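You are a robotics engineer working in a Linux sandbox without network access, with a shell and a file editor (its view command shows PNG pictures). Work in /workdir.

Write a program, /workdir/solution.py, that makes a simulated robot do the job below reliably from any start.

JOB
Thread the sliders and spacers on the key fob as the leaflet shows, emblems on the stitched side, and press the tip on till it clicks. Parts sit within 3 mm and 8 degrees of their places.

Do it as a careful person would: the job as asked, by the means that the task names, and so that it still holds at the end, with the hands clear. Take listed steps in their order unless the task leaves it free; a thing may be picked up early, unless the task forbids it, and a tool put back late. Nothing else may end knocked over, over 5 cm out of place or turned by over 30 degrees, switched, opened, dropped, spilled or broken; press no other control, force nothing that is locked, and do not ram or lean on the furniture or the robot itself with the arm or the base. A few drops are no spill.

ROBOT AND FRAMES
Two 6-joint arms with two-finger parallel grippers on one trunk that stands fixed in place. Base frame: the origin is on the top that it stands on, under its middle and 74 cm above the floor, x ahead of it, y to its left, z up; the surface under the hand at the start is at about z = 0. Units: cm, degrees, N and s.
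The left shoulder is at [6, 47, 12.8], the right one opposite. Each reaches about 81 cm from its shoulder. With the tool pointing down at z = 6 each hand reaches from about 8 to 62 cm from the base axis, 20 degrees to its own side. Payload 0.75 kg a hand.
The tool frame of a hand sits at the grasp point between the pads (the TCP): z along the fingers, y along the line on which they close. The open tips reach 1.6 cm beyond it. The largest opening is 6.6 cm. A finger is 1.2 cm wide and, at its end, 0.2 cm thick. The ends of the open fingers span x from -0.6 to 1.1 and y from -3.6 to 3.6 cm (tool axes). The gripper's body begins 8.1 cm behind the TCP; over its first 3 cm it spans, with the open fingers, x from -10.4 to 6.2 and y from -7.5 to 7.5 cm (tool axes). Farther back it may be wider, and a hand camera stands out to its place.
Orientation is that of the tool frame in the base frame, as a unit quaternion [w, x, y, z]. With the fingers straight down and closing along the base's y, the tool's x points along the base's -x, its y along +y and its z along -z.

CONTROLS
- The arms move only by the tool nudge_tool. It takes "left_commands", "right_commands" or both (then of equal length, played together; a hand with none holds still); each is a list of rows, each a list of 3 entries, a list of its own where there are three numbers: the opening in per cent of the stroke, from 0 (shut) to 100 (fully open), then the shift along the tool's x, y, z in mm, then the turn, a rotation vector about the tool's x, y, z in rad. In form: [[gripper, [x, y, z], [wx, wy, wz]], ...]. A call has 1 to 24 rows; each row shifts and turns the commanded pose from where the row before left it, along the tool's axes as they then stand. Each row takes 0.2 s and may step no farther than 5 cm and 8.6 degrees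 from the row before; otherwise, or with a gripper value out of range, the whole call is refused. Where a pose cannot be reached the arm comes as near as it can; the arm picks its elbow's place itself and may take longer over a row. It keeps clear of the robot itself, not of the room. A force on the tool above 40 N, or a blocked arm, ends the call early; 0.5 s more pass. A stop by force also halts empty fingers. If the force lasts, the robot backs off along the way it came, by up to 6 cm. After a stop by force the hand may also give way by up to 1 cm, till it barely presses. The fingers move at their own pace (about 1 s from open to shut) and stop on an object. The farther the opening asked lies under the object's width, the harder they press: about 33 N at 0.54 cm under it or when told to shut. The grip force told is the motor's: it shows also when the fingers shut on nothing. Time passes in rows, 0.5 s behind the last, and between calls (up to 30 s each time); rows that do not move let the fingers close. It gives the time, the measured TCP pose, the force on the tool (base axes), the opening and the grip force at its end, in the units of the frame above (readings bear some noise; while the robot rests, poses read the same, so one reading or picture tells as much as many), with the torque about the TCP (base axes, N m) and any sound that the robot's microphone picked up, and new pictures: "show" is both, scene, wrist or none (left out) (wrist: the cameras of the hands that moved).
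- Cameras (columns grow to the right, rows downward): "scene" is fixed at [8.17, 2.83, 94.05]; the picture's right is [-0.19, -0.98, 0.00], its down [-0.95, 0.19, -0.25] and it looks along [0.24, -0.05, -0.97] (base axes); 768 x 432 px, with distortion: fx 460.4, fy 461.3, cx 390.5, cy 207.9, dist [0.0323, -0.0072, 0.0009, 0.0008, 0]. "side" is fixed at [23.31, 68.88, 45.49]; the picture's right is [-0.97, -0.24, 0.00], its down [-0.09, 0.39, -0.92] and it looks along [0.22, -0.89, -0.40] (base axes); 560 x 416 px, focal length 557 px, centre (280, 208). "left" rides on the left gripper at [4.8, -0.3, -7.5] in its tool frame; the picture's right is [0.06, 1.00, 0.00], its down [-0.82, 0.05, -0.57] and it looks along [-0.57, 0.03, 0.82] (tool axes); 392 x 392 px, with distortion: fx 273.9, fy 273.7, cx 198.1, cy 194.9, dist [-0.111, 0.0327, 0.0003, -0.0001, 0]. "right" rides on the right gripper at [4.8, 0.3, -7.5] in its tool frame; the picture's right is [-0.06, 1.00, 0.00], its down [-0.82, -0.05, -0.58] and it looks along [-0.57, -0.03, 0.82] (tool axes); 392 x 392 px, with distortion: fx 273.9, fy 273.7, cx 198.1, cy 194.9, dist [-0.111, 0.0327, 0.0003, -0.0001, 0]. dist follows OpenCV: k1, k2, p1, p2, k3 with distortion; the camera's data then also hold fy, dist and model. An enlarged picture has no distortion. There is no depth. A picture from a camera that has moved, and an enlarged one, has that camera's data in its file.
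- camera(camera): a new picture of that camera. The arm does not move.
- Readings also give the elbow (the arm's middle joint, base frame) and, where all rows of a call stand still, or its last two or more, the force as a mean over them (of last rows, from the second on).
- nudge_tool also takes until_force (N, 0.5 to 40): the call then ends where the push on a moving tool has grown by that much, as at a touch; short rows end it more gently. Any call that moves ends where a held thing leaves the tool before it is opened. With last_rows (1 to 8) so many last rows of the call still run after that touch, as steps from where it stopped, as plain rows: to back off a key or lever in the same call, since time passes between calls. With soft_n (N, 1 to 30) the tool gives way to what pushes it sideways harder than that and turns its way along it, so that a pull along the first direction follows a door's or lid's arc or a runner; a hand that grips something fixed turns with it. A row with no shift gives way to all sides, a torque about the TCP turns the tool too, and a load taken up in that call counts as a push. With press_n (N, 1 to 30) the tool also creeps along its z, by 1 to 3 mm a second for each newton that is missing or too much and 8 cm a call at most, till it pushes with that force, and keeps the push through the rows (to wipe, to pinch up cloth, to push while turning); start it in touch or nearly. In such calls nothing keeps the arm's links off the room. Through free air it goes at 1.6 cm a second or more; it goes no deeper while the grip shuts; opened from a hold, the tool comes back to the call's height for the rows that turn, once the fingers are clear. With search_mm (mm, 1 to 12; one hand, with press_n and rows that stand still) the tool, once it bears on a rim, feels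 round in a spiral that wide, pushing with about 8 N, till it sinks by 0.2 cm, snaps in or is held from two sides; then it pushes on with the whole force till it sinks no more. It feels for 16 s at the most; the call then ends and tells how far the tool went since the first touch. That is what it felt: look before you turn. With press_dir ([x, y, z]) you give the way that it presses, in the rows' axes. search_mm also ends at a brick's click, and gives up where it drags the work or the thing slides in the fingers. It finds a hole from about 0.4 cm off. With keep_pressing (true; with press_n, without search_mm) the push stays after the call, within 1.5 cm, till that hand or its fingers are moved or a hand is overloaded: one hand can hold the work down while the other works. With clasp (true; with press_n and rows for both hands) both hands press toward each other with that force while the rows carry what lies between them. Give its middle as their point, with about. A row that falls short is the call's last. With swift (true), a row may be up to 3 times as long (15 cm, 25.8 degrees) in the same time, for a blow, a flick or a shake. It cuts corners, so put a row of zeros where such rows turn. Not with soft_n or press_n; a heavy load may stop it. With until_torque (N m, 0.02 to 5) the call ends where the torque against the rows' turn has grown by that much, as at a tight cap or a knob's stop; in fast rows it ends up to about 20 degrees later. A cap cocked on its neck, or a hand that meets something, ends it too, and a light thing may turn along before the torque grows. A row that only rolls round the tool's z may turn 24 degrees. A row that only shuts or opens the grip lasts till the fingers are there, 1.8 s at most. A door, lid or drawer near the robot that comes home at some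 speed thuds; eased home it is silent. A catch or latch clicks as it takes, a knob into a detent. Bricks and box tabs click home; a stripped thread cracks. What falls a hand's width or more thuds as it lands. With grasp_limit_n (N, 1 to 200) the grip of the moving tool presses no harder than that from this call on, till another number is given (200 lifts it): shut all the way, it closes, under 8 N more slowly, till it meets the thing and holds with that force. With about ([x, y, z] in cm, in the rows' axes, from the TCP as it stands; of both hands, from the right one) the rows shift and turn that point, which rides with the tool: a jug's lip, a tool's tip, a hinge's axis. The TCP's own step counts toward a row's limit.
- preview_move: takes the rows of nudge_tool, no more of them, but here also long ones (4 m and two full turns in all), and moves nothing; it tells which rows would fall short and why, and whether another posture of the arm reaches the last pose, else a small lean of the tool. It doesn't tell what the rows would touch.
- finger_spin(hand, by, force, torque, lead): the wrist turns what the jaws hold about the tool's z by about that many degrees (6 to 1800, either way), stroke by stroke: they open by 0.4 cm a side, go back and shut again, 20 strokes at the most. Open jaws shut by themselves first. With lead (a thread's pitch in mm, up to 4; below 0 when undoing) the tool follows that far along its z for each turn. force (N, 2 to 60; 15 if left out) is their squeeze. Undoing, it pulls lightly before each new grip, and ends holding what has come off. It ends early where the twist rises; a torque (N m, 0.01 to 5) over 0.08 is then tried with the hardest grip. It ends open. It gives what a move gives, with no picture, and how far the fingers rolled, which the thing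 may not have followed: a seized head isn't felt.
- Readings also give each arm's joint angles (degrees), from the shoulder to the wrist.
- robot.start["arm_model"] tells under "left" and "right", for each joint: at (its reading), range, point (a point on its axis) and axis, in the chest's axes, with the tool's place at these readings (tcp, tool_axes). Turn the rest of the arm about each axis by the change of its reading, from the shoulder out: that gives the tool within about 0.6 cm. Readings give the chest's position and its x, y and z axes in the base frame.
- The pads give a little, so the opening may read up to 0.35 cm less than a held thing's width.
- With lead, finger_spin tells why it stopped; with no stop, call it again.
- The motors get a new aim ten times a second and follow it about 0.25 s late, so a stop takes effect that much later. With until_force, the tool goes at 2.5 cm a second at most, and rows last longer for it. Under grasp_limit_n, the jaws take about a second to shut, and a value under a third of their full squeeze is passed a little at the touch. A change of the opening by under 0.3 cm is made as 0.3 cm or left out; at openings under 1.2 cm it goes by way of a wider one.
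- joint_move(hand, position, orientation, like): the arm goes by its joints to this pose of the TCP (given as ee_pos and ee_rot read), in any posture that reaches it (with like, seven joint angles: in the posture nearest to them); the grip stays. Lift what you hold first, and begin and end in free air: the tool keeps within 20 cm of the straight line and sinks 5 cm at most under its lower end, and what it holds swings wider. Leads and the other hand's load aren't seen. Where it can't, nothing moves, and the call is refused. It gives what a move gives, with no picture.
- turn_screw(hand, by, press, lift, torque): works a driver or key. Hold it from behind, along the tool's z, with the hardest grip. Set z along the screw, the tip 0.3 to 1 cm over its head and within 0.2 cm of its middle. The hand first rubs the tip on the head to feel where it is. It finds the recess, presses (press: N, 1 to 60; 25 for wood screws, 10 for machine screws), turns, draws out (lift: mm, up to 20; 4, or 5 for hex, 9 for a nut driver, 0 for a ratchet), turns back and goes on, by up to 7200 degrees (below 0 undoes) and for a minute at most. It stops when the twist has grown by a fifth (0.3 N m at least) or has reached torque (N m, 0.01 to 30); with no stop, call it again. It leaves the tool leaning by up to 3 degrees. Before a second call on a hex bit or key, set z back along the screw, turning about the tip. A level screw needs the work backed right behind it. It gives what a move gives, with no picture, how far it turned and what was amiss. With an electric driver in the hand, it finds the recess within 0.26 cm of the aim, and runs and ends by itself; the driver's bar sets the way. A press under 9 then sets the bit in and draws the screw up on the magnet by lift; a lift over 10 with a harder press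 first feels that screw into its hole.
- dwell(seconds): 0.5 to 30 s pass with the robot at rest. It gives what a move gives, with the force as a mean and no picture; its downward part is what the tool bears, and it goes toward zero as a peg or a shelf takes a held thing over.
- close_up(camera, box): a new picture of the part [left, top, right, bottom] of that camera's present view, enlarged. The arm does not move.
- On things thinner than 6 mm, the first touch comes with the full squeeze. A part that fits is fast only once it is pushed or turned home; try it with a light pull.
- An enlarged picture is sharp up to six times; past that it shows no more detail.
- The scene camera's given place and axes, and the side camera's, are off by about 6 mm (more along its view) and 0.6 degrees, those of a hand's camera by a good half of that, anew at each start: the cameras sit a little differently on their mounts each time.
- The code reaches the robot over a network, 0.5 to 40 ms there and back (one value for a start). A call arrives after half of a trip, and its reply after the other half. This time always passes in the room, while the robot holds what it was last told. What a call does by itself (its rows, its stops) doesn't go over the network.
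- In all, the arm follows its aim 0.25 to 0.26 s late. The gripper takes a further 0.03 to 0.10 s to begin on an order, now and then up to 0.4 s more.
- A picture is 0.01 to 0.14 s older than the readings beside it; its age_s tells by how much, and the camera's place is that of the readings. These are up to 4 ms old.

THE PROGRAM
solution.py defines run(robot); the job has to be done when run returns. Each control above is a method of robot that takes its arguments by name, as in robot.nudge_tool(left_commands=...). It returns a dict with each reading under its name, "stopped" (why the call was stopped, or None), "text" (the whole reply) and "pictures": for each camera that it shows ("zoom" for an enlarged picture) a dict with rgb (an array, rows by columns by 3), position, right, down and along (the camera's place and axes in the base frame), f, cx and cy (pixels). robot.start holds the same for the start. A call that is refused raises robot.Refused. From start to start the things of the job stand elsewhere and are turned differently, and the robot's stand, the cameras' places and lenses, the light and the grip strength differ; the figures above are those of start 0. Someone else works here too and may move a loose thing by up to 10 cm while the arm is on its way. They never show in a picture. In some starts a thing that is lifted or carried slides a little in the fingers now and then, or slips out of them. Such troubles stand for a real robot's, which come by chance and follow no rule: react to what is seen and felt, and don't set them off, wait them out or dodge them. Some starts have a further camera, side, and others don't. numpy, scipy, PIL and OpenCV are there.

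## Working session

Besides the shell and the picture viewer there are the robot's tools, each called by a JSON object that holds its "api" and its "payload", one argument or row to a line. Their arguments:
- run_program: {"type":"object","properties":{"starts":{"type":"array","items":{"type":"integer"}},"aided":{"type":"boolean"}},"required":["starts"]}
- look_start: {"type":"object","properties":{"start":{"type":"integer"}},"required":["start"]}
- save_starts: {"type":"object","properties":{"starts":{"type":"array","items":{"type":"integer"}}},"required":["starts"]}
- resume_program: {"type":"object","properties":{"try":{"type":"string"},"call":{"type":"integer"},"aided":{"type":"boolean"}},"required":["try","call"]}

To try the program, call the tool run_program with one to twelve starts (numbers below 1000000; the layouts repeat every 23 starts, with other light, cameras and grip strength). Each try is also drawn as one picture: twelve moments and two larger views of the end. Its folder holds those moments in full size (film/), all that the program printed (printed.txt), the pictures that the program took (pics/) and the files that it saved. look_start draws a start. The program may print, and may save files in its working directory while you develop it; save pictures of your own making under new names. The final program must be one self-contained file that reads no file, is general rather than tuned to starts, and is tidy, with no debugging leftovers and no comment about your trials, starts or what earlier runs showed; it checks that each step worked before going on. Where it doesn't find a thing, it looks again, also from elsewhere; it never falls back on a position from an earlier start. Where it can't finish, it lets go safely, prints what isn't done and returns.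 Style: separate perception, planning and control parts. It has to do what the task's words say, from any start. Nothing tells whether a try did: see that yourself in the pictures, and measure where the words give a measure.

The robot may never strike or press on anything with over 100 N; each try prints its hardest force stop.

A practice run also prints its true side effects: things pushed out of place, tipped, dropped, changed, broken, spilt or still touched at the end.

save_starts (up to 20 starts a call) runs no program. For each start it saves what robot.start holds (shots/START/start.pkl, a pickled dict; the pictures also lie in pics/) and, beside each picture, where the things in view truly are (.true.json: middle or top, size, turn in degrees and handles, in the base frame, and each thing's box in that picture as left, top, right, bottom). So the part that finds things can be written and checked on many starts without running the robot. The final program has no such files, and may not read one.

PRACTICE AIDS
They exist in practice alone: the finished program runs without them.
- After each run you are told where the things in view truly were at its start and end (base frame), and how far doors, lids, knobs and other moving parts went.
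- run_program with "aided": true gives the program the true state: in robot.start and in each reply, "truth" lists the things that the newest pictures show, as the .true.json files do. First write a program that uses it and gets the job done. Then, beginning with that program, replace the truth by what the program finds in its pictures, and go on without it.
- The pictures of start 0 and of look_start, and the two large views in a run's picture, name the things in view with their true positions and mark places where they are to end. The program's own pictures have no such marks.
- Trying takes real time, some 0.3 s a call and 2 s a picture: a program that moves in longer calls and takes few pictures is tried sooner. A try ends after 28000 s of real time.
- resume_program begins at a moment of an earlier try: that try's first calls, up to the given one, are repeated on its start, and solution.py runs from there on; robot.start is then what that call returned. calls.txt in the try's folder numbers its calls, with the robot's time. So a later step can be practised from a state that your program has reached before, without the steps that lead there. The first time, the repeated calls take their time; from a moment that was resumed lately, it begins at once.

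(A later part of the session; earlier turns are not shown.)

```bash
cd /workdir; cat src/50_control.py src/55_threading.py
```

```text
# ======================================================================== control

ROUGH, FINE = np.eye(3) / 0.4, np.eye(3) / 0.13


class Drive:
    """Plays rows on one arm or both, passes the readings on to both, and counts the clicks."""

    def __init__(self, robot):
        self.robot, self.clicks = robot, 0
        self.arms = {name: Arm(self, name) for name in (LEFT, RIGHT)}

    def send(self, aims):
        """Plays the aims, which are given by arm."""
        rows = {name: [row for aim in aims[name] for row in self.arms[name].rows(aim)]
                for name in aims}
        count = max(map(len, rows.values()))
        for name in rows:
            rows[name] += self.arms[name].rows(self.arms[name].aim) * (count - len(rows[name]))
        for first in range(0, count, 24):
            stop = self.call({f"{name}_commands": rows[name][first:first + 24] for name in rows})
            if stop:
                for name in rows:
                    self.arms[name].forget_aim()
                raise Trouble(f"a move ended early ({stop})")

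    def call(self, commands):
        """Plays the rows of one call, and tells what stopped them, if anything did."""
        try:
            reply = self.robot.nudge_tool(**commands)
        except self.robot.Refused as refusal:
            return str(refusal)
        self.clicks += "snap" in reply["text"] or "click" in reply["text"]
        for arm in self.arms.values():
            arm.note(reply)
        return reply["stopped"]


class Arm:
    """Brings the readings of one arm to given poses, in spite of sag and friction.

    Friction keeps a joint from following a share of what it is asked, up to its trail. Its sag
    changes slowly, and is learnt from where it comes to rest. Its stiffness is in N cm/rad.
    """
    STICK = np.array([0.75, 0.97, 0.85, 0.77, 0.75, 0.55])
    TRAIL = np.array([0.16, 0.68, 0.45, 0.19, 0.24, 0.21]) * DEG
    STIFFNESS = np.array([4300, 26500, 22700, 7800, 3700, 1040])

    def __init__(self, drive, name):
        self.drive, self.name = drive, name
        self.linkage = Linkage(drive.robot.start, name)
        self.note(drive.robot.start)
        self.aim, self.sag, self.grip = self.reading, np.zeros(6), 100.0

    def note(self, reply):
        turn = Rotation.from_quat(np.roll(reply[f"{self.name}_ee_rot"], -1)).as_matrix()
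        self.reading = frame(turn, reply[f"{self.name}_ee_pos"])
        self.opening = reply[f"{self.name}_opening"]
        self.force = np.array(reply[f"{self.name}_force"])

    def forget_aim(self):
        self.aim = self.linkage.pose(self.joints - self.sag)

    @property
    def joints(self):
        return self.linkage.joints(self.reading)

    @property
    def pad_slopes(self):
        """How the pad moves with each joint."""
        to_pad = lever(self.reading[:3, 3], transform(self.reading, PAD))
        return (to_pad @ self.linkage.jacobian(self.joints))[:3]

    def rest(self, joints, aim):
        """Where joints come to rest that are drawn toward these aims."""
        goal = aim + self.sag
        return goal - np.clip(self.STICK * (goal - joints), -self.TRAIL, self.TRAIL)

    def rows(self, aim):
        """The rows that lead on to an aim, which is then taken as commanded."""
        start, twist = self.aim, twist_between(self.aim, aim)
        count = int(max(np.divide(gap(start, aim), (4.8, 8.2 * DEG)))) + 1
        rows = []
        for share in np.arange(1, count + 1) / count:
            following = nudged(start, share * twist)
            step = inverse(self.aim) @ following
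            rows.append([self.grip, (10 * step[:3, 3]).tolist(), rotation_vector(step[:3, :3]).tolist()])
            self.aim = following
        return rows

    def send(self, aims):
        self.drive.send({self.name: aims})

    def play(self, aims):
        """Plays the aims in free air, and learns the sag from the outcome."""
        start = expected = self.joints
        for aim in self.linkage.joints(np.array(aims)):
            expected = self.rest(expected, aim)
        self.send(aims)
        self.sag += np.clip(np.abs(expected - start) / DEG, 0.2, 0.8) * (self.joints - expected)

    def follow(self, readings):
        """Goes through these readings, with each joint aimed ahead by its trail."""
        path = self.linkage.joints(np.array(readings))
        steps = np.diff(path, axis=0, prepend=[self.joints])
        leads = np.clip(steps * self.STICK / (1 - self.STICK), -self.TRAIL, self.TRAIL)
        self.play([self.linkage.pose(joints) for joints in path + leads - self.sag])

    def miss(self, target):
        return transform(target, PAD) - transform(self.reading, PAD)

    def trim(self, target, weights):
        """Shifts the aim so as to bring the pad to its target. Turns are too coarse for that."""
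        joints, aim = self.joints, self.linkage.joints(self.aim)
        to_joints = np.linalg.pinv(self.linkage.jacobian(joints), 1e-4)[:, :3]
        to_pad, way = self.pad_slopes, self.miss(target)

        def misses(step):
            moved = to_pad @ (self.rest(joints, aim + to_joints @ step) - joints)
            return np.r_[weights @ (moved - way), 0.03 * np.linalg.norm(weights, 2) * step]

        self.play([shift(*least_squares(misses, way, diff_step=0.05).x) @ self.aim])

    def advance(self, way):
        """Shifts the aim slowly. While the joints keep their sense, the pad goes just as far."""
        shares = np.linspace(0, 1, int(np.linalg.norm(way) / 0.25) + 2)[1:]
        self.send([shift(*share * way) @ self.aim for share in shares])

    def relax(self):
        """Aims at where the arm is, which would else creep on toward its old aim."""
        self.send([self.linkage.pose(self.joints - self.sag)])

    def pushing(self, aim, force):
        """What to aim for instead so that the pad, where it is, exerts this force."""
        return self.linkage.pose(self.linkage.joints(aim) + force @ self.pad_slopes / self.STIFFNESS)

        self.grip = float(np.clip(100 * opening / STROKE, 0, 100))
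        self.send([self.aim] * 2)


class Hand:
    """An arm with its camera, which moves and looks in the frame of the bench."""

    def __init__(self, robot, arm):
        self.robot, self.arm, self.name = robot, arm, arm.name
        self.calibration = Calibration(arm.linkage, arm.reading)
        self.lens = View.of(robot.start["pictures"][self.name])
        self.mount = inverse(arm.reading) @ self.lens.pose
        self.grey = np.ones(3)
        self.part = self.held = self.grasp = None

    @property
    def pose(self):
        return self.calibration.true_pose(self.arm.reading)

    @property
    def fingers(self):
        return finger_solids(self.pose, self.arm.opening)

    def look(self, points):
        """An enlarged view of these points."""
        whole = View(self.lens.rgb, self.pose @ self.mount, self.lens.focal, self.lens.centre)
        pixels = np.clip(whole.project(points), 0, whole.size)
        half = int(np.clip(np.ptp(pixels, axis=0).max() / 2, whole.size[0] / 12, whole.size[0] / 2))
        centre = np.clip((pixels.min(axis=0) + pixels.max(axis=0)) / 2, half, whole.size - half)
        box = [int(side) for side in (*centre - half, *centre + half)]
        view = View.of(self.robot.close_up(camera=self.name, box=box)["pictures"]["zoom"])
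        self.calibration.move_on(self.arm.reading)
        return self.placed(view)

    def placed(self, view):
        return View(view.rgb, self.pose @ self.mount, view.focal, view.centre)

    def in_tool(self, view):
        return View(view.rgb, self.mount, view.focal, view.centre)

    def learn_mount(self):
        """Finds how the camera sits on the hand from where it sees the fingers."""
        self.arm.set_grip(4.1)
        view = self.look(transform(self.pose, box_corners((1.5, 3.4, 0), PAD - Z)))
        found = find_fingers(self.in_tool(view), self.arm.opening)
        if found.share > 0.75:
            self.mount = inverse(found.pose) @ self.mount

    def look_at_part(self, view):
        """Finds how the part sits between the fingers, where it may have slipped."""
        if self.holds(self.grasp.width):
            fingers = finger_solids(np.eye(4), self.arm.opening)
            for slip in (0.1, 1.0):
                held = self.held.loosened(slip * np.array([0.3, 0.1, 0.3, 0.03, 0.15, 0.03]), PAD)
                found = track(self.in_tool(view), self.part.kind.model, held, fingers)
                if found.share > 0.75 and held.surprise(found) < 16:
                    break
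            if found.share > 0.5:
                self.held = held.updated(found)
                return
        raise Trouble(f"the {self.part.kind.name} is not in the hand as it should be")

    def follow(self, poses):
        self.arm.follow([self.calibration.reading_for(pose) for pose in poses])

    def move(self, pose, step=0.8):
        """Goes straight to a pose."""
        start = self.pose
        count = int(max(np.divide(gap(start, pose), (step, 4 * DEG)))) + 1
        twist = twist_between(start, pose)
        self.follow([nudged(start, twist * (i + 1) / count) for i in range(count)])

    def settle(self, pose, weights=FINE, tries=3):
        """Shifts the hand till its pad is where this pose has it. Weights are inverse tolerances."""
        target = self.calibration.reading_for(pose)
        for _ in range(tries):
            if np.linalg.norm(weights @ self.arm.miss(target)) > 1:
                self.arm.trim(target, weights)

    def go(self, pose, weights=FINE):
        self.move(pose)
        self.settle(pose, weights)

    def close(self, width):
        """Shuts the fingers, and tells whether they hold something this wide."""
        self.arm.set_grip(0)
        return self.holds(width)

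    def holds(self, width):
        return width - 0.45 < self.arm.opening < width + 0.2

    def release(self, opening):
        self.arm.set_grip(opening)
        self.part = None
        self.move(shift(z=HOVER) @ self.pose)


class Overhead:
    """The scene camera, whose pose is set right by the board that it first sees."""

    def __init__(self, robot):
        self.robot = robot
        self.lens = View.of(robot.start["pictures"]["scene"])
        self.pose = None

    def look(self, box):
        view = View.of(self.robot.close_up(camera="scene", box=box)["pictures"]["zoom"])
        return view if self.pose is None else View(view.rgb, self.pose, view.focal, view.centre)

    def survey(self, bench):
        """Finds the board and the leaflet, and gives a sharp view of all about the board."""
        overview = self.look([0, 0, *self.lens.size.tolist()])
        board = find_large(overview, BOARD, shift(35, 0, BOARD_TOP / 2), 36, 22)
        if board.share < 0.3:
            raise Trouble("the board is not in sight")
        lens = View(self.lens.rgb, overview.pose, self.lens.focal, self.lens.centre)
        boxes = tile_boxes(lens, work_area(board.pose), 5)
        view = stitched(overview, [self.look(box) for box in boxes])
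        if self.pose is None:
            view, bench.board = levelled(view, refit_board(view, board.pose).pose)
            self.pose = overview.pose = view.pose
        else:
            flat = laid_flat(board.pose, BOARD_TOP / 2)
            bench.board = fit(view, BOARD.fine, flat, FLAT_DOUBT, 0.8).pose
        guess = shift(bench.board[0, 3] + 20, bench.board[1, 3])
        bench.leaflet = find_large(overview, LEAFLET, guess, 30, 20).pose
        return view


class Threader:
    """Threads what the right hand holds on the fob that the left hand holds up.

    The depth of a part tells how far the strap has entered it, and is negative before that.
    """
    RUN_UP = 3.0
    ASIDE = [(0, 0.02), (0, 0.02), (0, 0.12), (0, -0.1), (0.12, 0), (-0.12, 0)]

    def __init__(self, left, right, bench):
        self.left, self.right, self.bench = left, right, bench
        self.holder = self.belief = None
        self.expect(bench.fob)

    @property
    def fob(self):
        """The belief in the fob's pose, which follows the left hand."""
        pose = self.left.pose @ inverse(self.holder) @ self.belief.pose
        return Belief(pose, self.belief.spread)

    @property
    def rise(self):
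        """The angle at which the strap rises toward its end."""
        return -np.arcsin(self.fob.pose[2, 0])

    @property
    def mouth(self):
        """The pose of the held part's mouth in the tool frame."""
        return self.right.held.pose @ shift(self.right.part.kind.length / 2)

    @property
    def offset(self):
        """The depth of the held part, and how far its mouth is beside the strap and above it."""
        return (inverse(self.fob.pose) @ self.right.pose @ self.mouth)[:3, 3]

    def tool(self, depth):
        return self.fob.pose @ shift(depth) @ inverse(self.mouth)

    def believe(self, fob):
        self.holder, self.belief = self.left.pose, fob

    def expect(self, pose):
        """Takes the fob to be at this pose, from which it may have turned between the fingers."""
        pad = transform(self.left.pose, PAD)
        self.believe(Belief(pose, covariance(np.repeat([0.1, 0.03], 3), pad, pose[:3, 3])))

    def find_fob(self, view, covers, doubt):
        """Finds the fob, which may seem to be off by so many cm, or by more if it has slipped."""
        if not self.left.holds(HEAD_WIDTH):
            raise Trouble("the fob is no longer held")
        covers = [*covers, *self.right.fingers, *self.left.fingers]
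        for doubt in (doubt, 0.6):
            fob = self.fob.loosened(doubt * np.repeat([1, 0.06], 3), self.fob.place)
            found = track(view, self.bench.load.fob, fob, covers)
            if found.share > 0.7 and fob.surprise(found) < 20:
                break
        if found.share < 0.55:
            raise Trouble("the fob is not where it was")
        self.believe(fob.updated(found))
        return covers

    def look_along(self, hand, doubt):
        """Looks at the whole fob with an empty hand or the one that holds it."""
        view = hand.look(transform(self.fob.pose, FOB_SURROUNDINGS))
        return view, self.find_fob(view, [], doubt)

    def look(self, doubt=0.06):
        """Looks at the held part and the fob together."""
        right = self.right
        view = right.look(np.vstack([transform(self.fob.pose, box_corners((8, 2, 0.8), 7.5 * X)),
                                     transform(right.pose, box_corners(1.4, PAD))]))
        right.look_at_part(view)
        self.find_fob(view, [right.part.kind.shape.solid.at(right.pose @ right.held.pose)], doubt)

    def advance(self, depth, aside=(0, 0)):
        """Moves on to a depth. Of a small miss across the strap, half is put down to chance."""
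        way = (depth, *aside) - self.offset
        way[1:] -= np.clip(way[1:], -0.1, 0.1) / 2
        self.right.arm.advance(self.fob.pose[:3, :3] @ way)
        self.bench.load = self.bench.load.pushed(self.offset[0])

    def line_up(self, aside):
        """Brings the mouth up to the strap's end, and tells whether it faces that."""
        self.right.move(self.tool(-self.RUN_UP + 0.6))
        for depths in ((-1.9, -1.45), (-0.85, -0.3)):
            for depth in depths:
                self.advance(depth, aside)
            self.look()
        return np.abs(self.offset[1:] - aside).max() < 0.17

    def enter(self, aside):
        """Moves the part over the strap's end, and tells whether that went in.

        A part that has caught the tapered end may need a firmer push. The tip always does.
        """
        enough = 0.18 if self.right.part.kind is SILVER else 0.45
        self.advance(0.15, aside)
        for _ in range(3):
            self.advance(0.75, np.array(aside) / 2)
            self.look(0.1)
            depth, *across = self.offset
            if depth < 0.12 or np.abs(across).max() > 0.25:
                break
            if depth > enough:
                return True
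        return False

    def back_off(self):
        """Draws the hand back along the strap, clear of its end."""
        way = (self.RUN_UP + self.offset[0]) * self.fob.pose[:3, 0]
        self.right.move(shift(*-way) @ self.right.pose, 0.5)

    def put_on(self):
        self.look(0.35)
        for aside in self.ASIDE:
            if self.line_up(aside) and self.enter(aside):
                return
            self.back_off()
            self.look(0.15)
        raise Trouble(f"the {self.right.part.kind.name} does not go on the strap")

    def slide_on(self):
        depth = self.right.part.kind.length + BARE_END
        for _ in range(3):
            if self.offset[0] < depth - 0.1:
                self.advance(depth, self.offset[1:])

    def press_on(self, clicks):
        """Presses the tip and the fob together, harder and harder, till there is another click."""
        drive, along = self.left.arm.drive, self.fob.pose[:3, 0]
        aims = {name: arm.aim for name, arm in drive.arms.items()}

        def press(forces):
            drive.send({name: [drive.arms[name].pushing(aims[name], sense * force * along)
                               for force in forces] for name, sense in ((LEFT, -1), (RIGHT, 1))})

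        force = 0
        while force < 18 and drive.clicks == clicks:
            force += 2
            press((force - 1, force))
        press(np.linspace(force, 2, force // 2 + 1))
        if drive.clicks == clicks:
            raise Trouble("the tip does not click")

    def check(self, load):
        """Looks at the fob from above, to see that it bears this load."""
        self.bench.load = load
        view, covers = self.look_along(self.right, 0.2)
        self.bench.load, pose = read_load(view, load.variants[:2], self.fob.pose, covers, 1.0)
        self.believe(Belief(pose, self.fob.spread))
        if self.bench.load.kinds != load.kinds:
            raise Trouble(f"the {load.kinds[-1].name} is not on the strap")
        self.find_fob(view, [], 0.1)

    def thread(self):
        right, kind, clicks = self.right, self.right.part.kind, self.right.arm.drive.clicks
        try:
            self.put_on()
            if kind is SILVER:
                self.press_on(clicks)
            else:
                self.slide_on()
        except Trouble:
            if right.holds(WIDTH):
                self.back_off()
            raise
        load = Load((*self.bench.load.kinds, kind), self.offset[0] - kind.length,
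                    0.25 * (kind is BRASS))
        right.release(WIDTH + 1.0)
        self.check(load)
```

```bash
cd /workdir; cat src/60_job.py; cat dev/tail.py
```

```text
# ======================================================================== the job

SURE = 0.25
STEPS, SETBACKS = 40, 10


class Job:
    def __init__(self, robot):
        self.hands = {name: Hand(robot, arm) for name, arm in Drive(robot).arms.items()}
        self.overhead = Overhead(robot)
        self.bench = Bench()
        linkages = {name: hand.arm.linkage for name, hand in self.hands.items()}
        self.planner = Planner(linkages, self.bench)
        self.calibrated = set()
        self.threader = None

    @property
    def remaining(self):
        return LEAFLET_ORDER[len(self.bench.load.kinds):]

    @property
    def missing(self):
        known = Counter(part.kind for part in self.bench.loose)
        return list((Counter(self.remaining) - known).elements())

    def other(self, hand):
        return self.hands[LEFT if hand.name == RIGHT else RIGHT]

    # ---- getting about

    def travel(self, hand, pose, opening=None):
        other = self.other(hand)
        tall = self.planner.tall(*arm_solids(other.arm.linkage, other.pose, other.arm.opening))
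        path = self.planner.route(hand.name, hand.pose, pose, opening or hand.arm.opening, tall)
        if gap(hand.pose, path[0])[0] > 0.5:
            hand.move(path[0], 1.2)
        if opening:
            hand.arm.grip = 100 * opening / STROKE
        hand.follow(path[1:] or path)
        hand.go(pose, ROUGH)

    def park(self, hand):
        if gap(hand.pose, PARKED[hand.name])[0] > 5:
            self.travel(hand, PARKED[hand.name])

    def use(self, name):
        """Gives a hand, calibrated if the fob is known, with the other one out of its way."""
        hand = self.hands[name]
        if not self.threader:
            self.park(self.other(hand))
        if name not in self.calibrated and self.bench.fob is not None:
            self.calibrate(hand)
        return hand

    def hover(self, name, point, distance, closings):
        """Gives a hand once its camera looks down at a point, or None if it cannot."""
        pose = self.planner.vantage(name, point, distance, closings)
        if pose is None:
            return None
        hand = self.use(name)
        self.travel(hand, pose, STROKE)
        return hand

    # ---- looking

    def survey(self):
        """Finds all things anew, with the hands out of the way."""
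        self.clear_hands()
        bench = self.bench
        view = self.overhead.survey(bench)
        fob = find_fob(view, bench)
        if fob.share < 0.45:
            bench.fob = self.search_fob()
            fob = find_fob(view, bench)
        if fob.share > 0.35:
            bench.load, bench.fob = read_load(view, bench.load.variants, fob.pose, (), 1.6)
        if not self.remaining:
            return
        covers = [LEAFLET.solid.at(bench.leaflet), FOB.solid.at(bench.fob)]
        found = find_parts(view, bench, work_area(bench.board), self.remaining, covers,
                           FLAT_DOUBT, board_colour(view, bench))
        for part, known in itertools.product(found, bench.loose):
            if part.kind is known.kind and agrees(part.kind, part.pose, known.pose):
                part.weigh(np.sign(part.pose[:3, 2] @ known.pose[:3, 2]) * known.evidence)
        bench.loose = found

    def look_around(self, spots, radius):
        """Views from the hands of the surroundings of spots, which are given on the board."""
        for spot in transform(self.bench.board, raised(spots, BOARD_TOP / 2)):
            hand = self.hover(LEFT if spot[1] > 0 else RIGHT, spot, 1.4 * radius, [Y, -Y, X, -X])
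            if hand:
                area = raised(rectangle(2 * radius, 2 * radius), 0) + spot
                yield hand, hand.look(area), area

    def search_fob(self):
        self.bench.fob = None
        for _, view, _ in self.look_around([(0, 0), (0, -14), (0, 14)], 16):
            fob = find_fob(view, self.bench)
            if fob.share > 0.55:
                return fob.pose
        raise Trouble("the fob is not in sight")

    def search_parts(self):
        """Looks for the missing parts with the hands' cameras, and tells whether all were found."""
        bench = self.bench
        spots = [(x, y) for y in (-28, -14, 0, 14, 28) for x in (-12, 1, 14)]
        for hand, view, area in self.look_around(spots, 9):
            covers = hand.fingers + self.planner.obstacles(BOARD_TOP) + self.planner.tall()
            doubt = 2 * hand.calibration.doubt(area.mean(axis=0)) + FLAT_DOUBT
            for part in find_parts(view, bench, area, self.missing, covers, doubt, hand.grey):
                part.pose, part.doubt = seated(bench, part.kind.shape, part.pose), 1.0
                bench.loose.append(part)
            if not self.missing:
                return True
        return False

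    def calibrate(self, hand):
        """Finds how a hand lies off its readings from a look at the fob."""
        bench = self.bench
        across = unit(np.cross(Z, bench.fob[:3, 0]))
        middle = transform(bench.fob, FOB_LENGTH / 2 * X)
        pose = self.planner.vantage(hand.name, middle, 13, [across, -across])
        if pose is None:
            raise Trouble(f"the {hand.name} hand cannot get over the fob")
        self.travel(hand, pose, STROKE)
        view = hand.look(bench.board_solid.corners)
        found = find_bench(view, bench, hand.fingers)
        if judge(view, bench.load.fob.fine, found.pose, hand.fingers).share < 0.7:
            raise Trouble(f"the {hand.name} camera does not find the fob")
        hand.calibration.learn(found, bench.fob, covariance(RESTING + [0.1, 0.1, 0, 0, 0, 0.01]))
        hand.grey = board_colour(hand.placed(view), bench)
        self.calibrated.add(hand.name)

    def find_again(self, hand, part, doubt, covers):
        """A close view of a loose part and its pose there, which may seem off by the doubt."""
        kind, spot, reach = part.kind, part.place, np.clip(3 * doubt[:3].max(), 1.4, 2.0)
        for enough in (8, 4):
            view = hand.look(transform(frame(hand.pose[:3, :3], spot), box_corners(reach + 1.2)))
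            seen = sight(view, self.bench, spot, reach, [kind], covers,
                         2 * doubt + [1, 1, 0, 0, 0, 0.3], hand.grey, part.pose).get(kind)
            if seen is None:
                break
            wanted = 0.6 if agrees(kind, seen.part.pose, part.pose) else 0.85
            if seen.merit > (-1 if seen.share > wanted else enough):
                return view, kind.alike(seen.part.pose, part.pose)
            spot, reach = seen.part.place, 2.0
        raise Trouble(f"the {kind.name} is not where it was")

    def look_at(self, hand, part):
        """Looks at a loose part from close by, and tells whether it lay as it was thought to."""
        bench, kind = self.bench, part.kind
        doubt = np.hypot(hand.calibration.doubt(part.place), [part.doubt] * 2 + [0] * 4)
        covers = hand.fingers + self.planner.obstacles(BOARD_TOP, [part])
        view, pose = self.find_again(hand, part, doubt, covers)
        way = np.linalg.norm((pose - part.pose)[:2, 3])
        unmoved = agrees(kind, pose, part.pose) and way < 3 * np.linalg.norm(doubt[:3])
        hiding = with_board(covers, bench, kind.shape, seated(bench, kind.shape, pose))
        found = fit(view, kind.shape.fine, pose, np.repeat([0.6, 0.15], 3), 0.1, hiding)
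        if not unmoved:
            part.pose, part.evidence, part.doubt = seated(bench, kind.shape, found.pose), 0.0, 2.0
        part.weigh(emblem_evidence(view, kind, found.pose, hiding))
        found.pose = kind.alike(found.pose, part.pose)
        spread = covariance((LEANING if leans(part.pose) else RESTING)
                            + part.doubt * np.array([1, 1, 0, 0, 0, 0.5]))
        part.pose = seated(bench, kind.shape, hand.calibration.learn(found, part.pose, spread))
        part.doubt = 0.12
        return unmoved

    def inspect(self, part):
        """Looks at a slider from several sides, till it is sure which way its emblem faces."""
        for closing in (Y, X, -X, -Y):
            hand = self.hover(RIGHT, part.place, 5, [closing])
            if hand:
                self.look_at(hand, part)
            if part.evidence >= SURE:
                return
        part.evidence = SURE

    def distrust_hands(self):
        """Has both hands calibrated anew when they are next used."""
        self.calibrated.clear()
        for hand in self.hands.values():
            hand.calibration.spread = Calibration.UNKNOWN

    def look_at_fob(self, hand):
        bench = self.bench
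        view = hand.look(transform(bench.fob, FOB_SURROUNDINGS))
        head, origin = transform(bench.fob, [HEAD.corners.mean(axis=0), 0 * X])
        spread = covariance([0.1, 0.1, 0.03, 0.006, 0.006, 0.015], head, origin)
        for scale in (1.5, 2.3):
            doubt = scale * hand.calibration.doubt(head) + np.repeat([0.2, 0], 3)
            seeming = Belief(bench.fob, spread).loosened(doubt, head)
            found = track(view, bench.load.fob, seeming, hand.fingers)
            if found.share > 0.75:
                break
        if found.share < 0.6:
            raise Trouble("the fob is not where it was")
        bench.fob = hand.calibration.learn(found, bench.fob, spread)

    # ---- handling parts

    def approach(self, grasp, part):
        """Looks at a part from above a grasp, and tells whether that, moved with it, still suits."""
        hand = self.use(grasp.hand)
        self.travel(hand, shift(z=HOVER) @ grasp.pose, grasp.opening)
        before = part.pose
        unmoved = self.look_at(hand, part)
        grasp.pose = part.pose @ inverse(part.kind.alike(before, part.pose)) @ grasp.pose
        return unmoved and part.pose[:3, 2] @ before[:3, 2] > 0

    def take(self, grasp, part):
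        hand = self.hands[grasp.hand]
        hand.go(shift(z=1.5) @ grasp.pose)
        hand.go(grasp.pose)
        held = inverse(hand.pose) @ part.pose
        if not hand.close(grasp.width):
            hand.release(grasp.opening)
            raise Trouble(f"the {part.kind.name} was not grasped")
        held[1, 3] = 0
        hand.part, hand.grasp = part, grasp
        hand.held = Belief(held, covariance([0.15, 0.05, 0.15, 0.03, 0.08, 0.03]))
        self.bench.loose.remove(part)
        hand.move(shift(z=HOVER) @ hand.pose)

    def set_down(self, hand, pose):
        """Brings what a hand holds down to the board, with the tool at this pose."""
        if np.greater(gap(shift(z=LIFT) @ pose, hand.pose), (1.5, 8 * DEG)).any():
            self.travel(hand, shift(z=1.5) @ pose)
        hand.go(shift(z=0.4) @ pose)
        hand.move(shift(z=-0.1) @ pose, 0.25)

    def lay_out(self, move):
        part, grasp, planner = move.part, move.grasp, self.planner
        if not self.approach(grasp, part):
            return
        hand = self.hands[grasp.hand]
        self.take(grasp, part)
        hand.look_at_part(hand.look(transform(hand.pose, box_corners(1.8, PAD))))
        move = planner.placement(part, grasp, hand.held.pose, planner.holding_solids()) or move
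        self.set_down(hand, move.release)
        part.pose, part.doubt = move.rest, 0.4
        self.bench.loose.append(part)
        hand.release(grasp.width + 1.0)
        self.look_at(hand, part)

    def thread(self):
        hand = self.hands[RIGHT]
        forward = inverse(frame(DOWN) @ spin(Y, -THREADING_LEANS[1]))
        hand.held.pose = hand.part.kind.alike(hand.held.pose, forward)
        self.travel(hand, self.threader.tool(-Threader.RUN_UP))
        self.threader.thread()

    # ---- handling the fob

    def hold_fob(self):
        bench, hand = self.bench, self.use(LEFT)
        grasp = self.planner.fob_grasp(bench.fob, self.planner.obstacles(BOARD_TOP, fob=False))
        if grasp is None:
            raise Trouble("the fob's head is out of reach")
        held = grasp.relative_to(bench.fob)
        self.travel(hand, shift(z=HOVER) @ grasp.pose, grasp.opening)
        for rise in (1.5, 0):
            self.look_at_fob(hand)
            hand.go(shift(z=rise) @ bench.fob @ inverse(held))
        if not hand.close(HEAD_WIDTH):
            hand.release(grasp.opening)
            raise Trouble("the fob was not grasped")
        hand.grasp, grasp.pose = grasp, hand.pose
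        self.threader = Threader(hand, self.hands[RIGHT], bench)
        hand.go(shift(z=LIFT) @ hand.pose, ROUGH)
        hand.arm.relax()
        self.threader.look_along(hand, 0.15)

    def free_fob(self, place=None):
        """Lays the fob down at a place or where it lay, and elsewhere if something is under it."""
        if not self.threader:
            return
        self.park(self.hands[RIGHT])
        bench, hand, threader = self.bench, self.hands[LEFT], self.threader
        places = [bench.fob if place is None else place]
        tool = inverse(hand.grasp.relative_to(bench.fob))
        try:
            while hand.holds(HEAD_WIDTH):
                self.set_down(hand, places[-1] @ tool)
                threader.expect(hand.pose @ inverse(tool))
                threader.look_along(hand, 0.1)
                if threader.rise < 2.5 * DEG or len(places) == 3:
                    bench.fob = laid_flat(threader.fob.pose, STRAP_HEIGHT)
                    return
                places.append(self.planner.fob_place(places))
            raise Trouble("the fob is no longer held")
        finally:
            self.threader = None
            hand.release(HEAD_WIDTH + 1.2)

    def move_fob(self):
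        place = self.planner.fob_place([self.bench.fob])
        self.hold_fob()
        self.free_fob(place)

    def clear_hands(self):
        """Puts back what the hands hold, and takes them out of the way."""
        for hand in self.hands.values():
            if hand.part:
                if hand.holds(hand.grasp.width):
                    self.set_down(hand, hand.grasp.pose)
                hand.release(hand.grasp.opening)
        self.free_fob()
        for name in (RIGHT, LEFT):
            self.park(self.hands[name])

    # ---- the order of the work

    def prepare(self):
        """Takes a step toward having all parts ready for the right hand; False if they are."""
        bench, planner = self.bench, self.planner
        holding = planner.holding_solids()
        awkward = planner.in_the_lane(bench.fob) + [
            part for part in bench.loose if not planner.threading_grasp(part, holding)]
        unsure = [part for part in bench.loose
                  if part.kind.figure is not None and part.evidence < SURE]
        cramped = not self.threader and planner.station_cost(bench.fob, []) > 1.5
        if not (self.missing or awkward or unsure or cramped):
            return False
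        if self.threader:
            self.free_fob()
        elif self.missing:
            if not self.search_parts():
                self.move_fob()
                raise Trouble(f"the {self.missing[0].name} is not in sight")
        elif cramped and planner.fob_grasp(bench.fob, planner.obstacles(BOARD_TOP, fob=False)):
            self.move_fob()
            self.survey()
        elif awkward:
            move = next(filter(None, map(planner.move, awkward)), None)
            if move is None:
                if planner.in_the_lane(bench.fob):
                    self.move_fob()
                raise Trouble(f"the {awkward[0].kind.name} cannot be grasped")
            self.lay_out(move)
        elif unsure:
            self.inspect(unsure[0])
        else:
            raise Trouble("the fob's head is out of reach")
        return True

    def thread_next(self):
        if self.threader and abs(self.threader.rise) > 4 * DEG:
            self.free_fob()
        if not self.threader:
            if RIGHT not in self.calibrated:
                self.use(RIGHT)
            self.hold_fob()
        holding = self.planner.holding_solids()
        grasps = {part: self.planner.threading_grasp(part, holding)
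                  for part in self.bench.loose if part.kind is self.remaining[0]}
        part = min(grasps, key=lambda part: grasps[part].cost if grasps[part] else np.inf)
        if grasps[part] and self.approach(grasps[part], part):
            if part.kind.figure is None or part.evidence >= SURE:
                self.take(grasps[part], part)
                self.thread()

    def attempt(self):
        """Looks at how things stand and goes on from there. Tells whether the job was seen done."""
        self.survey()
        if not self.remaining:
            return True
        for _ in range(STEPS):
            if self.remaining and not self.prepare():
                self.thread_next()
        return False

    def give_up(self):
        try:
            self.clear_hands()
        except Trouble:
            for hand in self.hands.values():
                hand.arm.set_grip(STROKE)
        print("Not done:", ", ".join(kind.name for kind in self.remaining) or "the last check")

    def run(self):
        for hand in self.hands.values():
            hand.learn_mount()
        most, setbacks = 0, 0
        while setbacks < SETBACKS:
            try:
                if self.attempt():
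                    print("Done: all parts are on the fob, and the tip has clicked.")
                    return
            except Trouble as trouble:
                print(f"Looking again, as {trouble}.")
            count = len(self.bench.load.kinds)
            most, setbacks = max(most, count), 0 if count > most else setbacks + 1
            if setbacks > 1:
                self.distrust_hands()
        self.give_up()


def run(robot):
    Job(robot).run()


# ---------------- dev logging
import pickle, traceback, time as _time, copy as _copy
np.set_printoptions(precision=2, suppress=True, linewidth=200)
LOG = dict(moves=[], looks=[], events=[], fits=[])
_T = dict(t=0.0, job=None, calls=0)
def P(*a):
    s = ' '.join(str(x) for x in a); LOG['events'].append((_T['t'], len(LOG['looks']), s))
    with open('events.txt', 'a') as f: f.write(f"[{_T['t']:.0f} L{len(LOG['looks'])} c{_T['calls']}] {s}\n")
class Spy:
    def __init__(s, r): s.r = r; s.start = r.start; s.Refused = r.Refused; s.truth = r.start.get('truth')
    def __getattr__(s, n):
        f = getattr(s.r, n)
        def g(**k):
            r = f(**k); _T['calls'] += 1
            if 'time' in r: _T['t'] = r['time']; s.last = r
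            if r.get('truth'): s.truth = r['truth']
            if r.get('stopped'): P('STOPPED', r['stopped'])
            if 'time' in r:
                for l in r['text'].split('\n'):
                    if any(w in l for w in ('click', 'thud', 'sound', 'heard', 'short', 'crack', 'clear')): P('TEXT', l[:200])
            return r
        return g
def _wrap(cls, name, before=None, after=None):
    f = getattr(cls, name) if isinstance(cls, type) else cls[name]
    def g(*a, **k):
        c = before(*a, **k) if before else None
        r = f(*a, **k)
        if after: after(r, c, *a, **k)
        return r
    if isinstance(cls, type): setattr(cls, name, g)
    else: cls[name] = g
def _tw(t): return f"{t[:3]} {(t[3:]/DEG).round(1)}"
def _send0(s, aims, **k): return s.joints, s.linkage.joints(s.aim), s.sag.copy()
def _send1(r, c, s, aims, **k):
    L = s.drive.robot.last
    LOG['moves'].append(dict(h=s.name, t=_T['t'], q0=c[0], a0=c[1], s0=c[2], path=np.array(aims), q1=s.joints, a1=s.linkage.joints(s.aim), F=L[s.name+'_force'], op=s.opening, ff=L[s.name+'_finger_force'], tag=_T.get('tag')))
_wrap(Arm, 'send', _send0, _send1)
def _settle1(r, n, s, pose, weights=FINE, tries=3):
    if weights is not ROUGH: P('   settle', s.name[0], len(LOG['moves']) - n, 'tries', -s.arm.miss(s.calibration.reading_for(pose)))
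_wrap(Hand, 'settle', lambda *a, **k: len(LOG['moves']), _settle1)
def _look1(v, c, s, *a, **k):
    LOG['looks'].append(dict(h=s.name, view=View(v.rgb, v.pose, v.focal, v.centre), reading=s.arm.reading, mount=s.mount, op=s.arm.opening, truth=s.robot.truth, bench=_copy.deepcopy(_dump_bench()), draw=[], tag=_T.get('tag'), held=s.held and s.held.pose, strap=_T['job'].threader and _T['job'].threader.fob.pose, kind=s.part and s.part.kind.name, other=(_T['job'].other(s).pose, _T['job'].other(s).arm.opening), cal=(s.calibration.state.copy(), s.calibration.spread.copy())))
_wrap(Hand, 'look', None, _look1)
def _dump_bench():
    b = _T['job'].bench
    return dict(board=b.board, leaflet=b.leaflet, fob=b.fob, loose=[(p.kind.name, p.pose, p.evidence, p.doubt) for p in b.loose], load=([k.name for k in b.load.kinds], b.load.bare, b.load.gap))
def _note(view, edges, found, covers):
    l = outline(view, edges, found.pose, covers); LOG['looks'][-1]['draw'].append((l.pixels[l.weights > .2], found.share))
def _track1(r, c, view, shape, belief, covers):
    _note(view, shape.fine, r, covers); LOG['looks'][-1].setdefault('fits', []).append((r.pose, r.information, r.share, belief.pose, belief.spread))
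    P('   track', round(r.share, 2), 'len', round(r.length, 1), _tw(twist_between(np.eye(4), inverse(belief.pose) @ r.pose)), 'chi', round(belief.surprise(r), 1))
_wrap(globals(), 'track', None, _track1)
def _ff(r, c, view, op): _note(view, finger_shape(op).fine, r, ()); P('fingers', round(r.share, 2), r.pose[:3, 3])
_wrap(globals(), 'find_fingers', None, _ff)
def _fa(r, c, view, bench, covers): _note(view, bench.shape().fine, r, covers); P('bench from above', round(r.share, 2), _tw(twist_between(bench.fob, r.pose)))
_wrap(globals(), 'find_bench', None, _fa)
def _sight(r, c, view, bench, spot, reach, kinds, covers, doubt, grey, expected=None):
    if expected is None: return
    for k, s in r.items():
        _note(view, k.model.fine, Fit(s.part.pose, 0, s.share), covers)
        P('   sight', k.name, 'merit', round(s.merit, 1), 'share', round(s.share, 2), _tw(twist_between(expected, k.alike(s.part.pose, expected))), 'reach', round(reach, 1))
_wrap(globals(), 'sight', None, _sight)
_wrap(globals(), 'emblem_evidence', None, lambda r, c, v, k, *a: k.figure is not None and P('   emblem', round(r, 2)))
def _learn1(r, c, s, found, believed, spread):
    P('   learn', 'lr'[int(s.linkage.shoulder[1] < 0)], 'moved hand', _tw(s.error(s.reading) - c), 'thing', _tw(twist_between(believed, r)), 'err', _tw(s.error(s.reading)))
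_wrap(Calibration, 'learn', lambda s, *a: s.error(s.reading), _learn1)
def _tag(n):
    def b(s, *a, **k):
        _T['tag'] = n; x = []
        for q in a:
            if isinstance(q, Move): x += [q.part.kind.name, q.grasp.hand, f'{lean_of(q.grasp.pose)/DEG:.0f}>{lean_of(q.release)/DEG:.0f}', q.part.place, q.rest[:3, 3]]
            if isinstance(q, Grasp): x += [q.hand, f'lean {lean_of(q.pose)/DEG:.0f} open {q.opening:.1f} cost {q.cost:.1f}']
            if isinstance(q, Part): x += [q.kind.name, q.place]
            if isinstance(q, Hand): x += [q.name]
        if n == 'free_fob' and not s.threader: return
        P(n.upper(), *x)
    return b
for _n in ('survey', 'calibrate', 'approach', 'take', 'lay_out', 'hold_fob', 'free_fob', 'thread', 'move_fob', 'search_parts', 'search_fob', 'inspect', 'set_down'):
    if _n != 'park': _wrap(Job, _n, _tag(_n))
def _survey1(r, c, s):
    P('  load', len(s.bench.load.kinds), 'fob', s.bench.fob[:3, 3], round(heading(s.bench.fob[:3, 0]) / DEG, 1), 'board', s.bench.board[:3, 3])
    for p in s.bench.loose: P('  ', p.kind.name, p.place, 'up', p.pose[2, :3].round(1), 'ev', round(p.evidence, 2))
_wrap(Job, 'survey', None, _survey1)
def _rel(s):
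    R = s.fob.pose[:3, :3].T
    return f"{_tw(twist_between(np.eye(4), inverse(s.fob.pose) @ s.right.pose @ s.mouth))} F {(R @ s.right.arm.force).round(0)} Fl {(R @ s.left.arm.force).round(0)}"
_wrap(Threader, 'look', None, lambda r, c, s, *a: P('  LOOK', _rel(s), 'fob z', round(s.fob.pose[2, 3], 2), 'tilt', (s.fob.pose[2, :2] / DEG).round(1), 'sd', np.sqrt(np.diag(s.fob.spread))[:3]))
_wrap(Threader, 'advance', lambda s, *a: s.left.pose[:3, 3], lambda r, c, s, depth, aside=(0, 0): P('  ADV', depth, np.round(aside, 2), '->', _rel(s), 'left moved', s.fob.pose[:3, :3].T @ (s.left.pose[:3, 3] - c)))
_wrap(Threader, 'back_off', lambda s: P('  BACK OFF'))
_wrap(Threader, 'check', lambda s, l: (_T.update(tag='check'), P('  CHECK', round(l.bare, 2))), lambda r, c, s, l: P('  CHECKED bare', round(s.bench.load.bare, 2), 'gap', round(s.bench.load.gap, 2), 'fob z', round(s.fob.pose[2, 3], 2)))
def _ml(r, c, view, load, pose, covers, reach):
    j = judge(view, r[0].fob.fine, r[1], covers); P('   load', len(load.kinds), 'bare', round(r[0].bare, 2), 'gap', round(r[0].gap, 2), 'merit', round(j.length * (j.share - 0.55), 1), 'share', round(j.share, 2), 'slid', round((inverse(pose) @ r[1])[0, 3], 2))
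_wrap(globals(), 'measure_load', None, _ml)
def _ov(v, c, s, b): LOG.setdefault('surveys', []).append(dict(view=(cv2.imencode('.png', v.rgb)[1], v.pose, v.focal, v.centre), bench=_copy.deepcopy(_dump_bench()), t=_T['t'], truth=s.robot.truth))
_wrap(Overhead, 'survey', None, _ov)
_wrap(globals(), 'find_fob', None, lambda r, c, *a: P('   find fob', round(r.share, 2)))
def _both(r, c, s, aims, **k):
    if len(aims) == 2:
        th = _T['job'].threader; R = th.fob.pose[:3, :3].T
        P('  PRESS', _rel(th), 'left pad', R @ transform(th.left.pose, PAD), 'aim off', *[R @ (a.aim[:3, 3] - a.reading[:3, 3]) for a in s.arms.values()])
_wrap(Drive, 'send', None, _both)
_wrap(Hand, 'close', None, lambda r, c, s, w, *a, **k: P('   close', round(w, 2), s.arm.opening, s.robot.last[s.name + '_finger_force']))
QUICK = 0
_F = Counter()
if QUICK == 1:
    _fp, _fb, _cal, _thr, _trv, _ent = find_parts, find_fob, Job.calibrate, Job.thread, Job.travel, Threader.slide_on
    def find_parts(*a):
        r = _fp(*a); _F['fp'] += 1
        if _F['fp'] == 1: P('FAULT hide parts'); r = [p for i, p in enumerate(r) if i not in (1, 4)]
        return r
    def find_fob(*a):
        r = _fb(*a); _F['fb'] += 1
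        if _F['fb'] == 1: P('FAULT hide fob'); r.share = 0.2
        return r
    def _calibrate(s, hand):
        _cal(s, hand); _F['cal' + hand.name] += 1
        if hand.name == RIGHT and _F['cal' + hand.name] == 1: P('FAULT calibration'); hand.calibration.state[:3] += (1.6, -1.2, 0.3)
    Job.calibrate = _calibrate
    def _thread(s):
        _F['thr'] += 1; h = s.hands[RIGHT]
        if _F['thr'] in (2, 8):
            P('FAULT drop part'); h.arm.set_grip(3.2); h.arm.set_grip(0)
        if _F['thr'] == 5:
            P('FAULT drop fob'); l = s.hands[LEFT]; l.arm.set_grip(3.2); l.arm.set_grip(0)
        if _F['thr'] == 11:
            P('FAULT drop part over strap'); s.travel(h, shift(z=2.5) @ s.threader.tool(1.0)); h.arm.set_grip(3.2); h.arm.set_grip(0)
        _thr(s)
    Job.thread = _thread
_print = print
def print(*a): P('PRINT', *a); _print(f'[{_T["t"]:.0f}]', *a)
def run(robot):
    robot = Spy(robot); t0 = _time.time()
    job = _T['job'] = Job(robot)
    try: job.run()
    except Exception: P(traceback.format_exc()); print(traceback.format_exc()[-400:])
    print('threaded', len(job.bench.load.kinds), 'sim', _T['t'], 'cpu', round(_time.process_time()), 'real', round(_time.time() - t0), 'looks', len(LOG['looks']), 'calls', _T['calls'])
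    for l in LOG['looks']: v = l['view']; l['view'] = (v.rgb, v.pose, v.focal, v.centre)
    pickle.dump(LOG, open('log.pkl', 'wb'))
```

```bash
cd /workdir; ls; ls dev; cat dev/lib.py dev/pl.py dev/sv.py dev/ev.sh dev/show.py; ls -d */022* 2>/dev/null | head
```

```text
boxfit.py
build.sh
dev
kin.py
pics
runs
shots
solution.py
src
start0
tools.py
v
arm1.py
arm2.py
arm3.py
arm4.py
arm5.py
arm6.py
b18.pkl
base.py
bias.py
cal1.py
cal2.py
cal3.py
cal4.py
e2.py
e3.py
e4.py
e5.py
e6.py
e7.py
ent.py
ev.sh
f1.py
f2.py
f3.py
f4.py
fit0.py
g1.py
g18.py
g18b.py
g2.py
h1.py
leaf.py
lib.py
lint.py
m1.py
m2.py
m3.py
m4.py
pl.py
r1.py
r2.py
show.py
sights.py
src_014
src_016
sv.py
t1.py
t2.py
t2b.py
t3.py
t4.py
t5.py
t6.py
tablerand.py
tablestats.py
tail.py
tr.py
tr2.py
tr3.py
tr4.py
w1.py
x.py
z1.py
z2.py
z3.py
z4.py
import sys,glob; sys.path.insert(0,'/workdir')
import numpy as np
np.set_printoptions(precision=3,suppress=True,linewidth=200)
def load(upto='99'):
    src=''.join(open(f).read() for f in sorted(glob.glob('/workdir/src/[0-9]*.py')) if f.split('/')[-1][:2]<=upto)
    open('/tmp/sol_tmp.py','w').write(src)
    import importlib.util
    sp=importlib.util.spec_from_file_location('sol_tmp','/tmp/sol_tmp.py'); m=importlib.util.module_from_spec(sp); sys.modules['sol_tmp']=m; sp.loader.exec_module(m)
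    return {k:v for k,v in m.__dict__.items() if not k.startswith('__')}
def draw(G,view,items,point=None,radius=2.2,px=300,covers=(),text=None):
    import cv2
    if point is None: point=items[0][1][:3,3]
    v=view.around(point,radius,px/2/radius)
    im=v.rgb[...,::-1].astype(np.float32)/255
    im=np.ascontiguousarray((np.clip(im/np.percentile(im,99.5),0,1)**.7*255).astype(np.uint8))
    for e,T in items:
        l=G['outline'](v,e,T,covers)
        for q,w in zip(l.pixels,l.weights):
            if w>0.2: cv2.circle(im,(int(round(q[0])),int(round(q[1]))),0 if px<260 else 1,(0,255,0) ,-1)
    if text: cv2.putText(im,text,(2,12),0,.42,(255,255,0),1)
    return im
import sys,glob,pickle,time; sys.path.insert(0,'/workdir/dev')
from lib import *; G=load('40'); globals().update(G)
KIND={k.name:k for k in LEAFLET_ORDER}
st=pickle.load(open('/workdir/shots/0/start.pkl','rb')); LK={h:Linkage(st,h) for h in (LEFT,RIGHT)}
def bench_from(d):
    ld=d['load']; return Bench(d['board'],d['leaflet'],d['fob'],[Part(KIND[n],p,e,o) for n,p,e,o in d['loose']],Load(tuple(KIND[n] for n in ld[0]),ld[1],ld[2]))
from pl import *
sys.path.insert(0,'/workdir'); from tools import montage
def survey(run,i=None,t=None):
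    S=pickle.load(open(f'/workdir/runs/{run}/log.pkl','rb'))['surveys']
    s=S[i] if t is None else min(S,key=lambda s:abs(s['t']-t))
    v=s['view']; return View(cv2.imdecode(v[0],1),*v[1:]),bench_from(s['bench']),s
if __name__=='__main__':
    ims=[]
    for a in sys.argv[1:]:
        run,t=a.split(':')[:2]; v,b,s=survey(run,t=float(t))
        c=transform(b.fob,8*X) if a.count(':')==1 else np.r_[[float(x) for x in a.split(':')[2].split(',')],1.5]
        ims.append(draw(G,v,[],c,11,640,text=a))
    montage(ims,'/workdir/v/a.png',2)
#!/bin/sh
awk -F'[][ ]' -v a=$2 -v b=$3 '$2>=a && $2<=b' /workdir/runs/$1/events.txt | grep -v "${4:-settle\|ADV\|LOOK \|track}" | grep -v "\]    \(blue\|brass\|white\|red\|yellow\|green\|silver\) [a-z]* \[" | cut -c1-165
import sys,pickle,glob,cv2,numpy as np
sys.path.insert(0,'/workdir'); from tools import montage
def log(run): return pickle.load(open(glob.glob(f'/workdir/runs/{run}*/log.pkl')[0] if '_' not in run else f'/workdir/runs/{run}/log.pkl','rb'))
def pic(l,i,px=392,over=True):
    im=l['view'][0][...,::-1].astype(np.float32)/255; im=np.ascontiguousarray((np.clip(im/np.percentile(im,99.7),0,1)**.75*255).astype(np.uint8))
    k=px/im.shape[0]; im=cv2.resize(im,None,fx=k,fy=k,interpolation=cv2.INTER_CUBIC if k>1 else cv2.INTER_AREA)
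    if over:
      for (p,s),c in zip(l['draw'],[(0,255,0),(0,255,255),(255,0,255),(255,255,0)]*3):
        for q in p[::2]: cv2.circle(im,(int(round((q[0]+.5)*k-.5)),int(round((q[1]+.5)*k-.5))),0 if px<500 else 1,c,-1)
    cv2.putText(im,f"{i} {l['h'][0]} {l['tag']} "+' '.join(f'{s:.2f}' for p,s in l['draw']),(2,12),0,.42,(255,255,0),1); return im
def scatter(series,xr,yr,size=(420,380),title='',diag=False):
    im=np.full((size[1],size[0],3),255,np.uint8)
    f=lambda x,y:(int((x-xr[0])/(xr[1]-xr[0])*size[0]),int((yr[1]-y)/(yr[1]-yr[0])*size[1]))
    def tick(r): s=10**np.floor(np.log10((r[1]-r[0])/4)); s*=(1 if (r[1]-r[0])/s<12 else 2 if (r[1]-r[0])/s<24 else 5); return np.arange(np.ceil(r[0]/s),r[1]/s)*s
    for x in tick(xr): cv2.line(im,f(x,yr[0]),f(x,yr[1]),(150,)*3 if abs(x)<1e-9 else (230,)*3); cv2.putText(im,f'{x:.3g}',(f(x,0)[0],size[1]-3),0,.33,(0,0,0))
    for y in tick(yr): cv2.line(im,f(xr[0],y),f(xr[1],y),(150,)*3 if abs(y)<1e-9 else (230,)*3); cv2.putText(im,f'{y:.3g}',(2,f(0,y)[1]),0,.33,(0,0,0))
    if diag: cv2.line(im,f(xr[0],xr[0]),f(xr[1],xr[1]),(150,)*3)
    for pts,c in series:
        for x,y in pts: cv2.circle(im,f(np.clip(x,*xr),np.clip(y,*yr)),2,c,-1)
    cv2.putText(im,title,(30,14),0,.45,(0,0,0)); cv2.rectangle(im,(0,0),size,(0,0,0)); return im
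if __name__=='__main__':
    L=log(sys.argv[1])['looks']; idx=[]
    for a in sys.argv[2].split(','):
        idx+=list(range(int(a.split('-')[0]),int(a.split('-')[1])+1)) if '-' in a else [int(a)]
    px=int(sys.argv[3]) if len(sys.argv)>3 else 300
    montage([pic(L[i-1],i,px,len(sys.argv)<5) for i in idx if i<=len(L)],'/workdir/v/a.png',max(1,min(len(idx),1300//px)))
runs/022_start300
runs/022_start302
runs/022_start304
runs/022_start306
runs/022_start308
runs/022_start310
runs/022_start312
runs/022_start314
```

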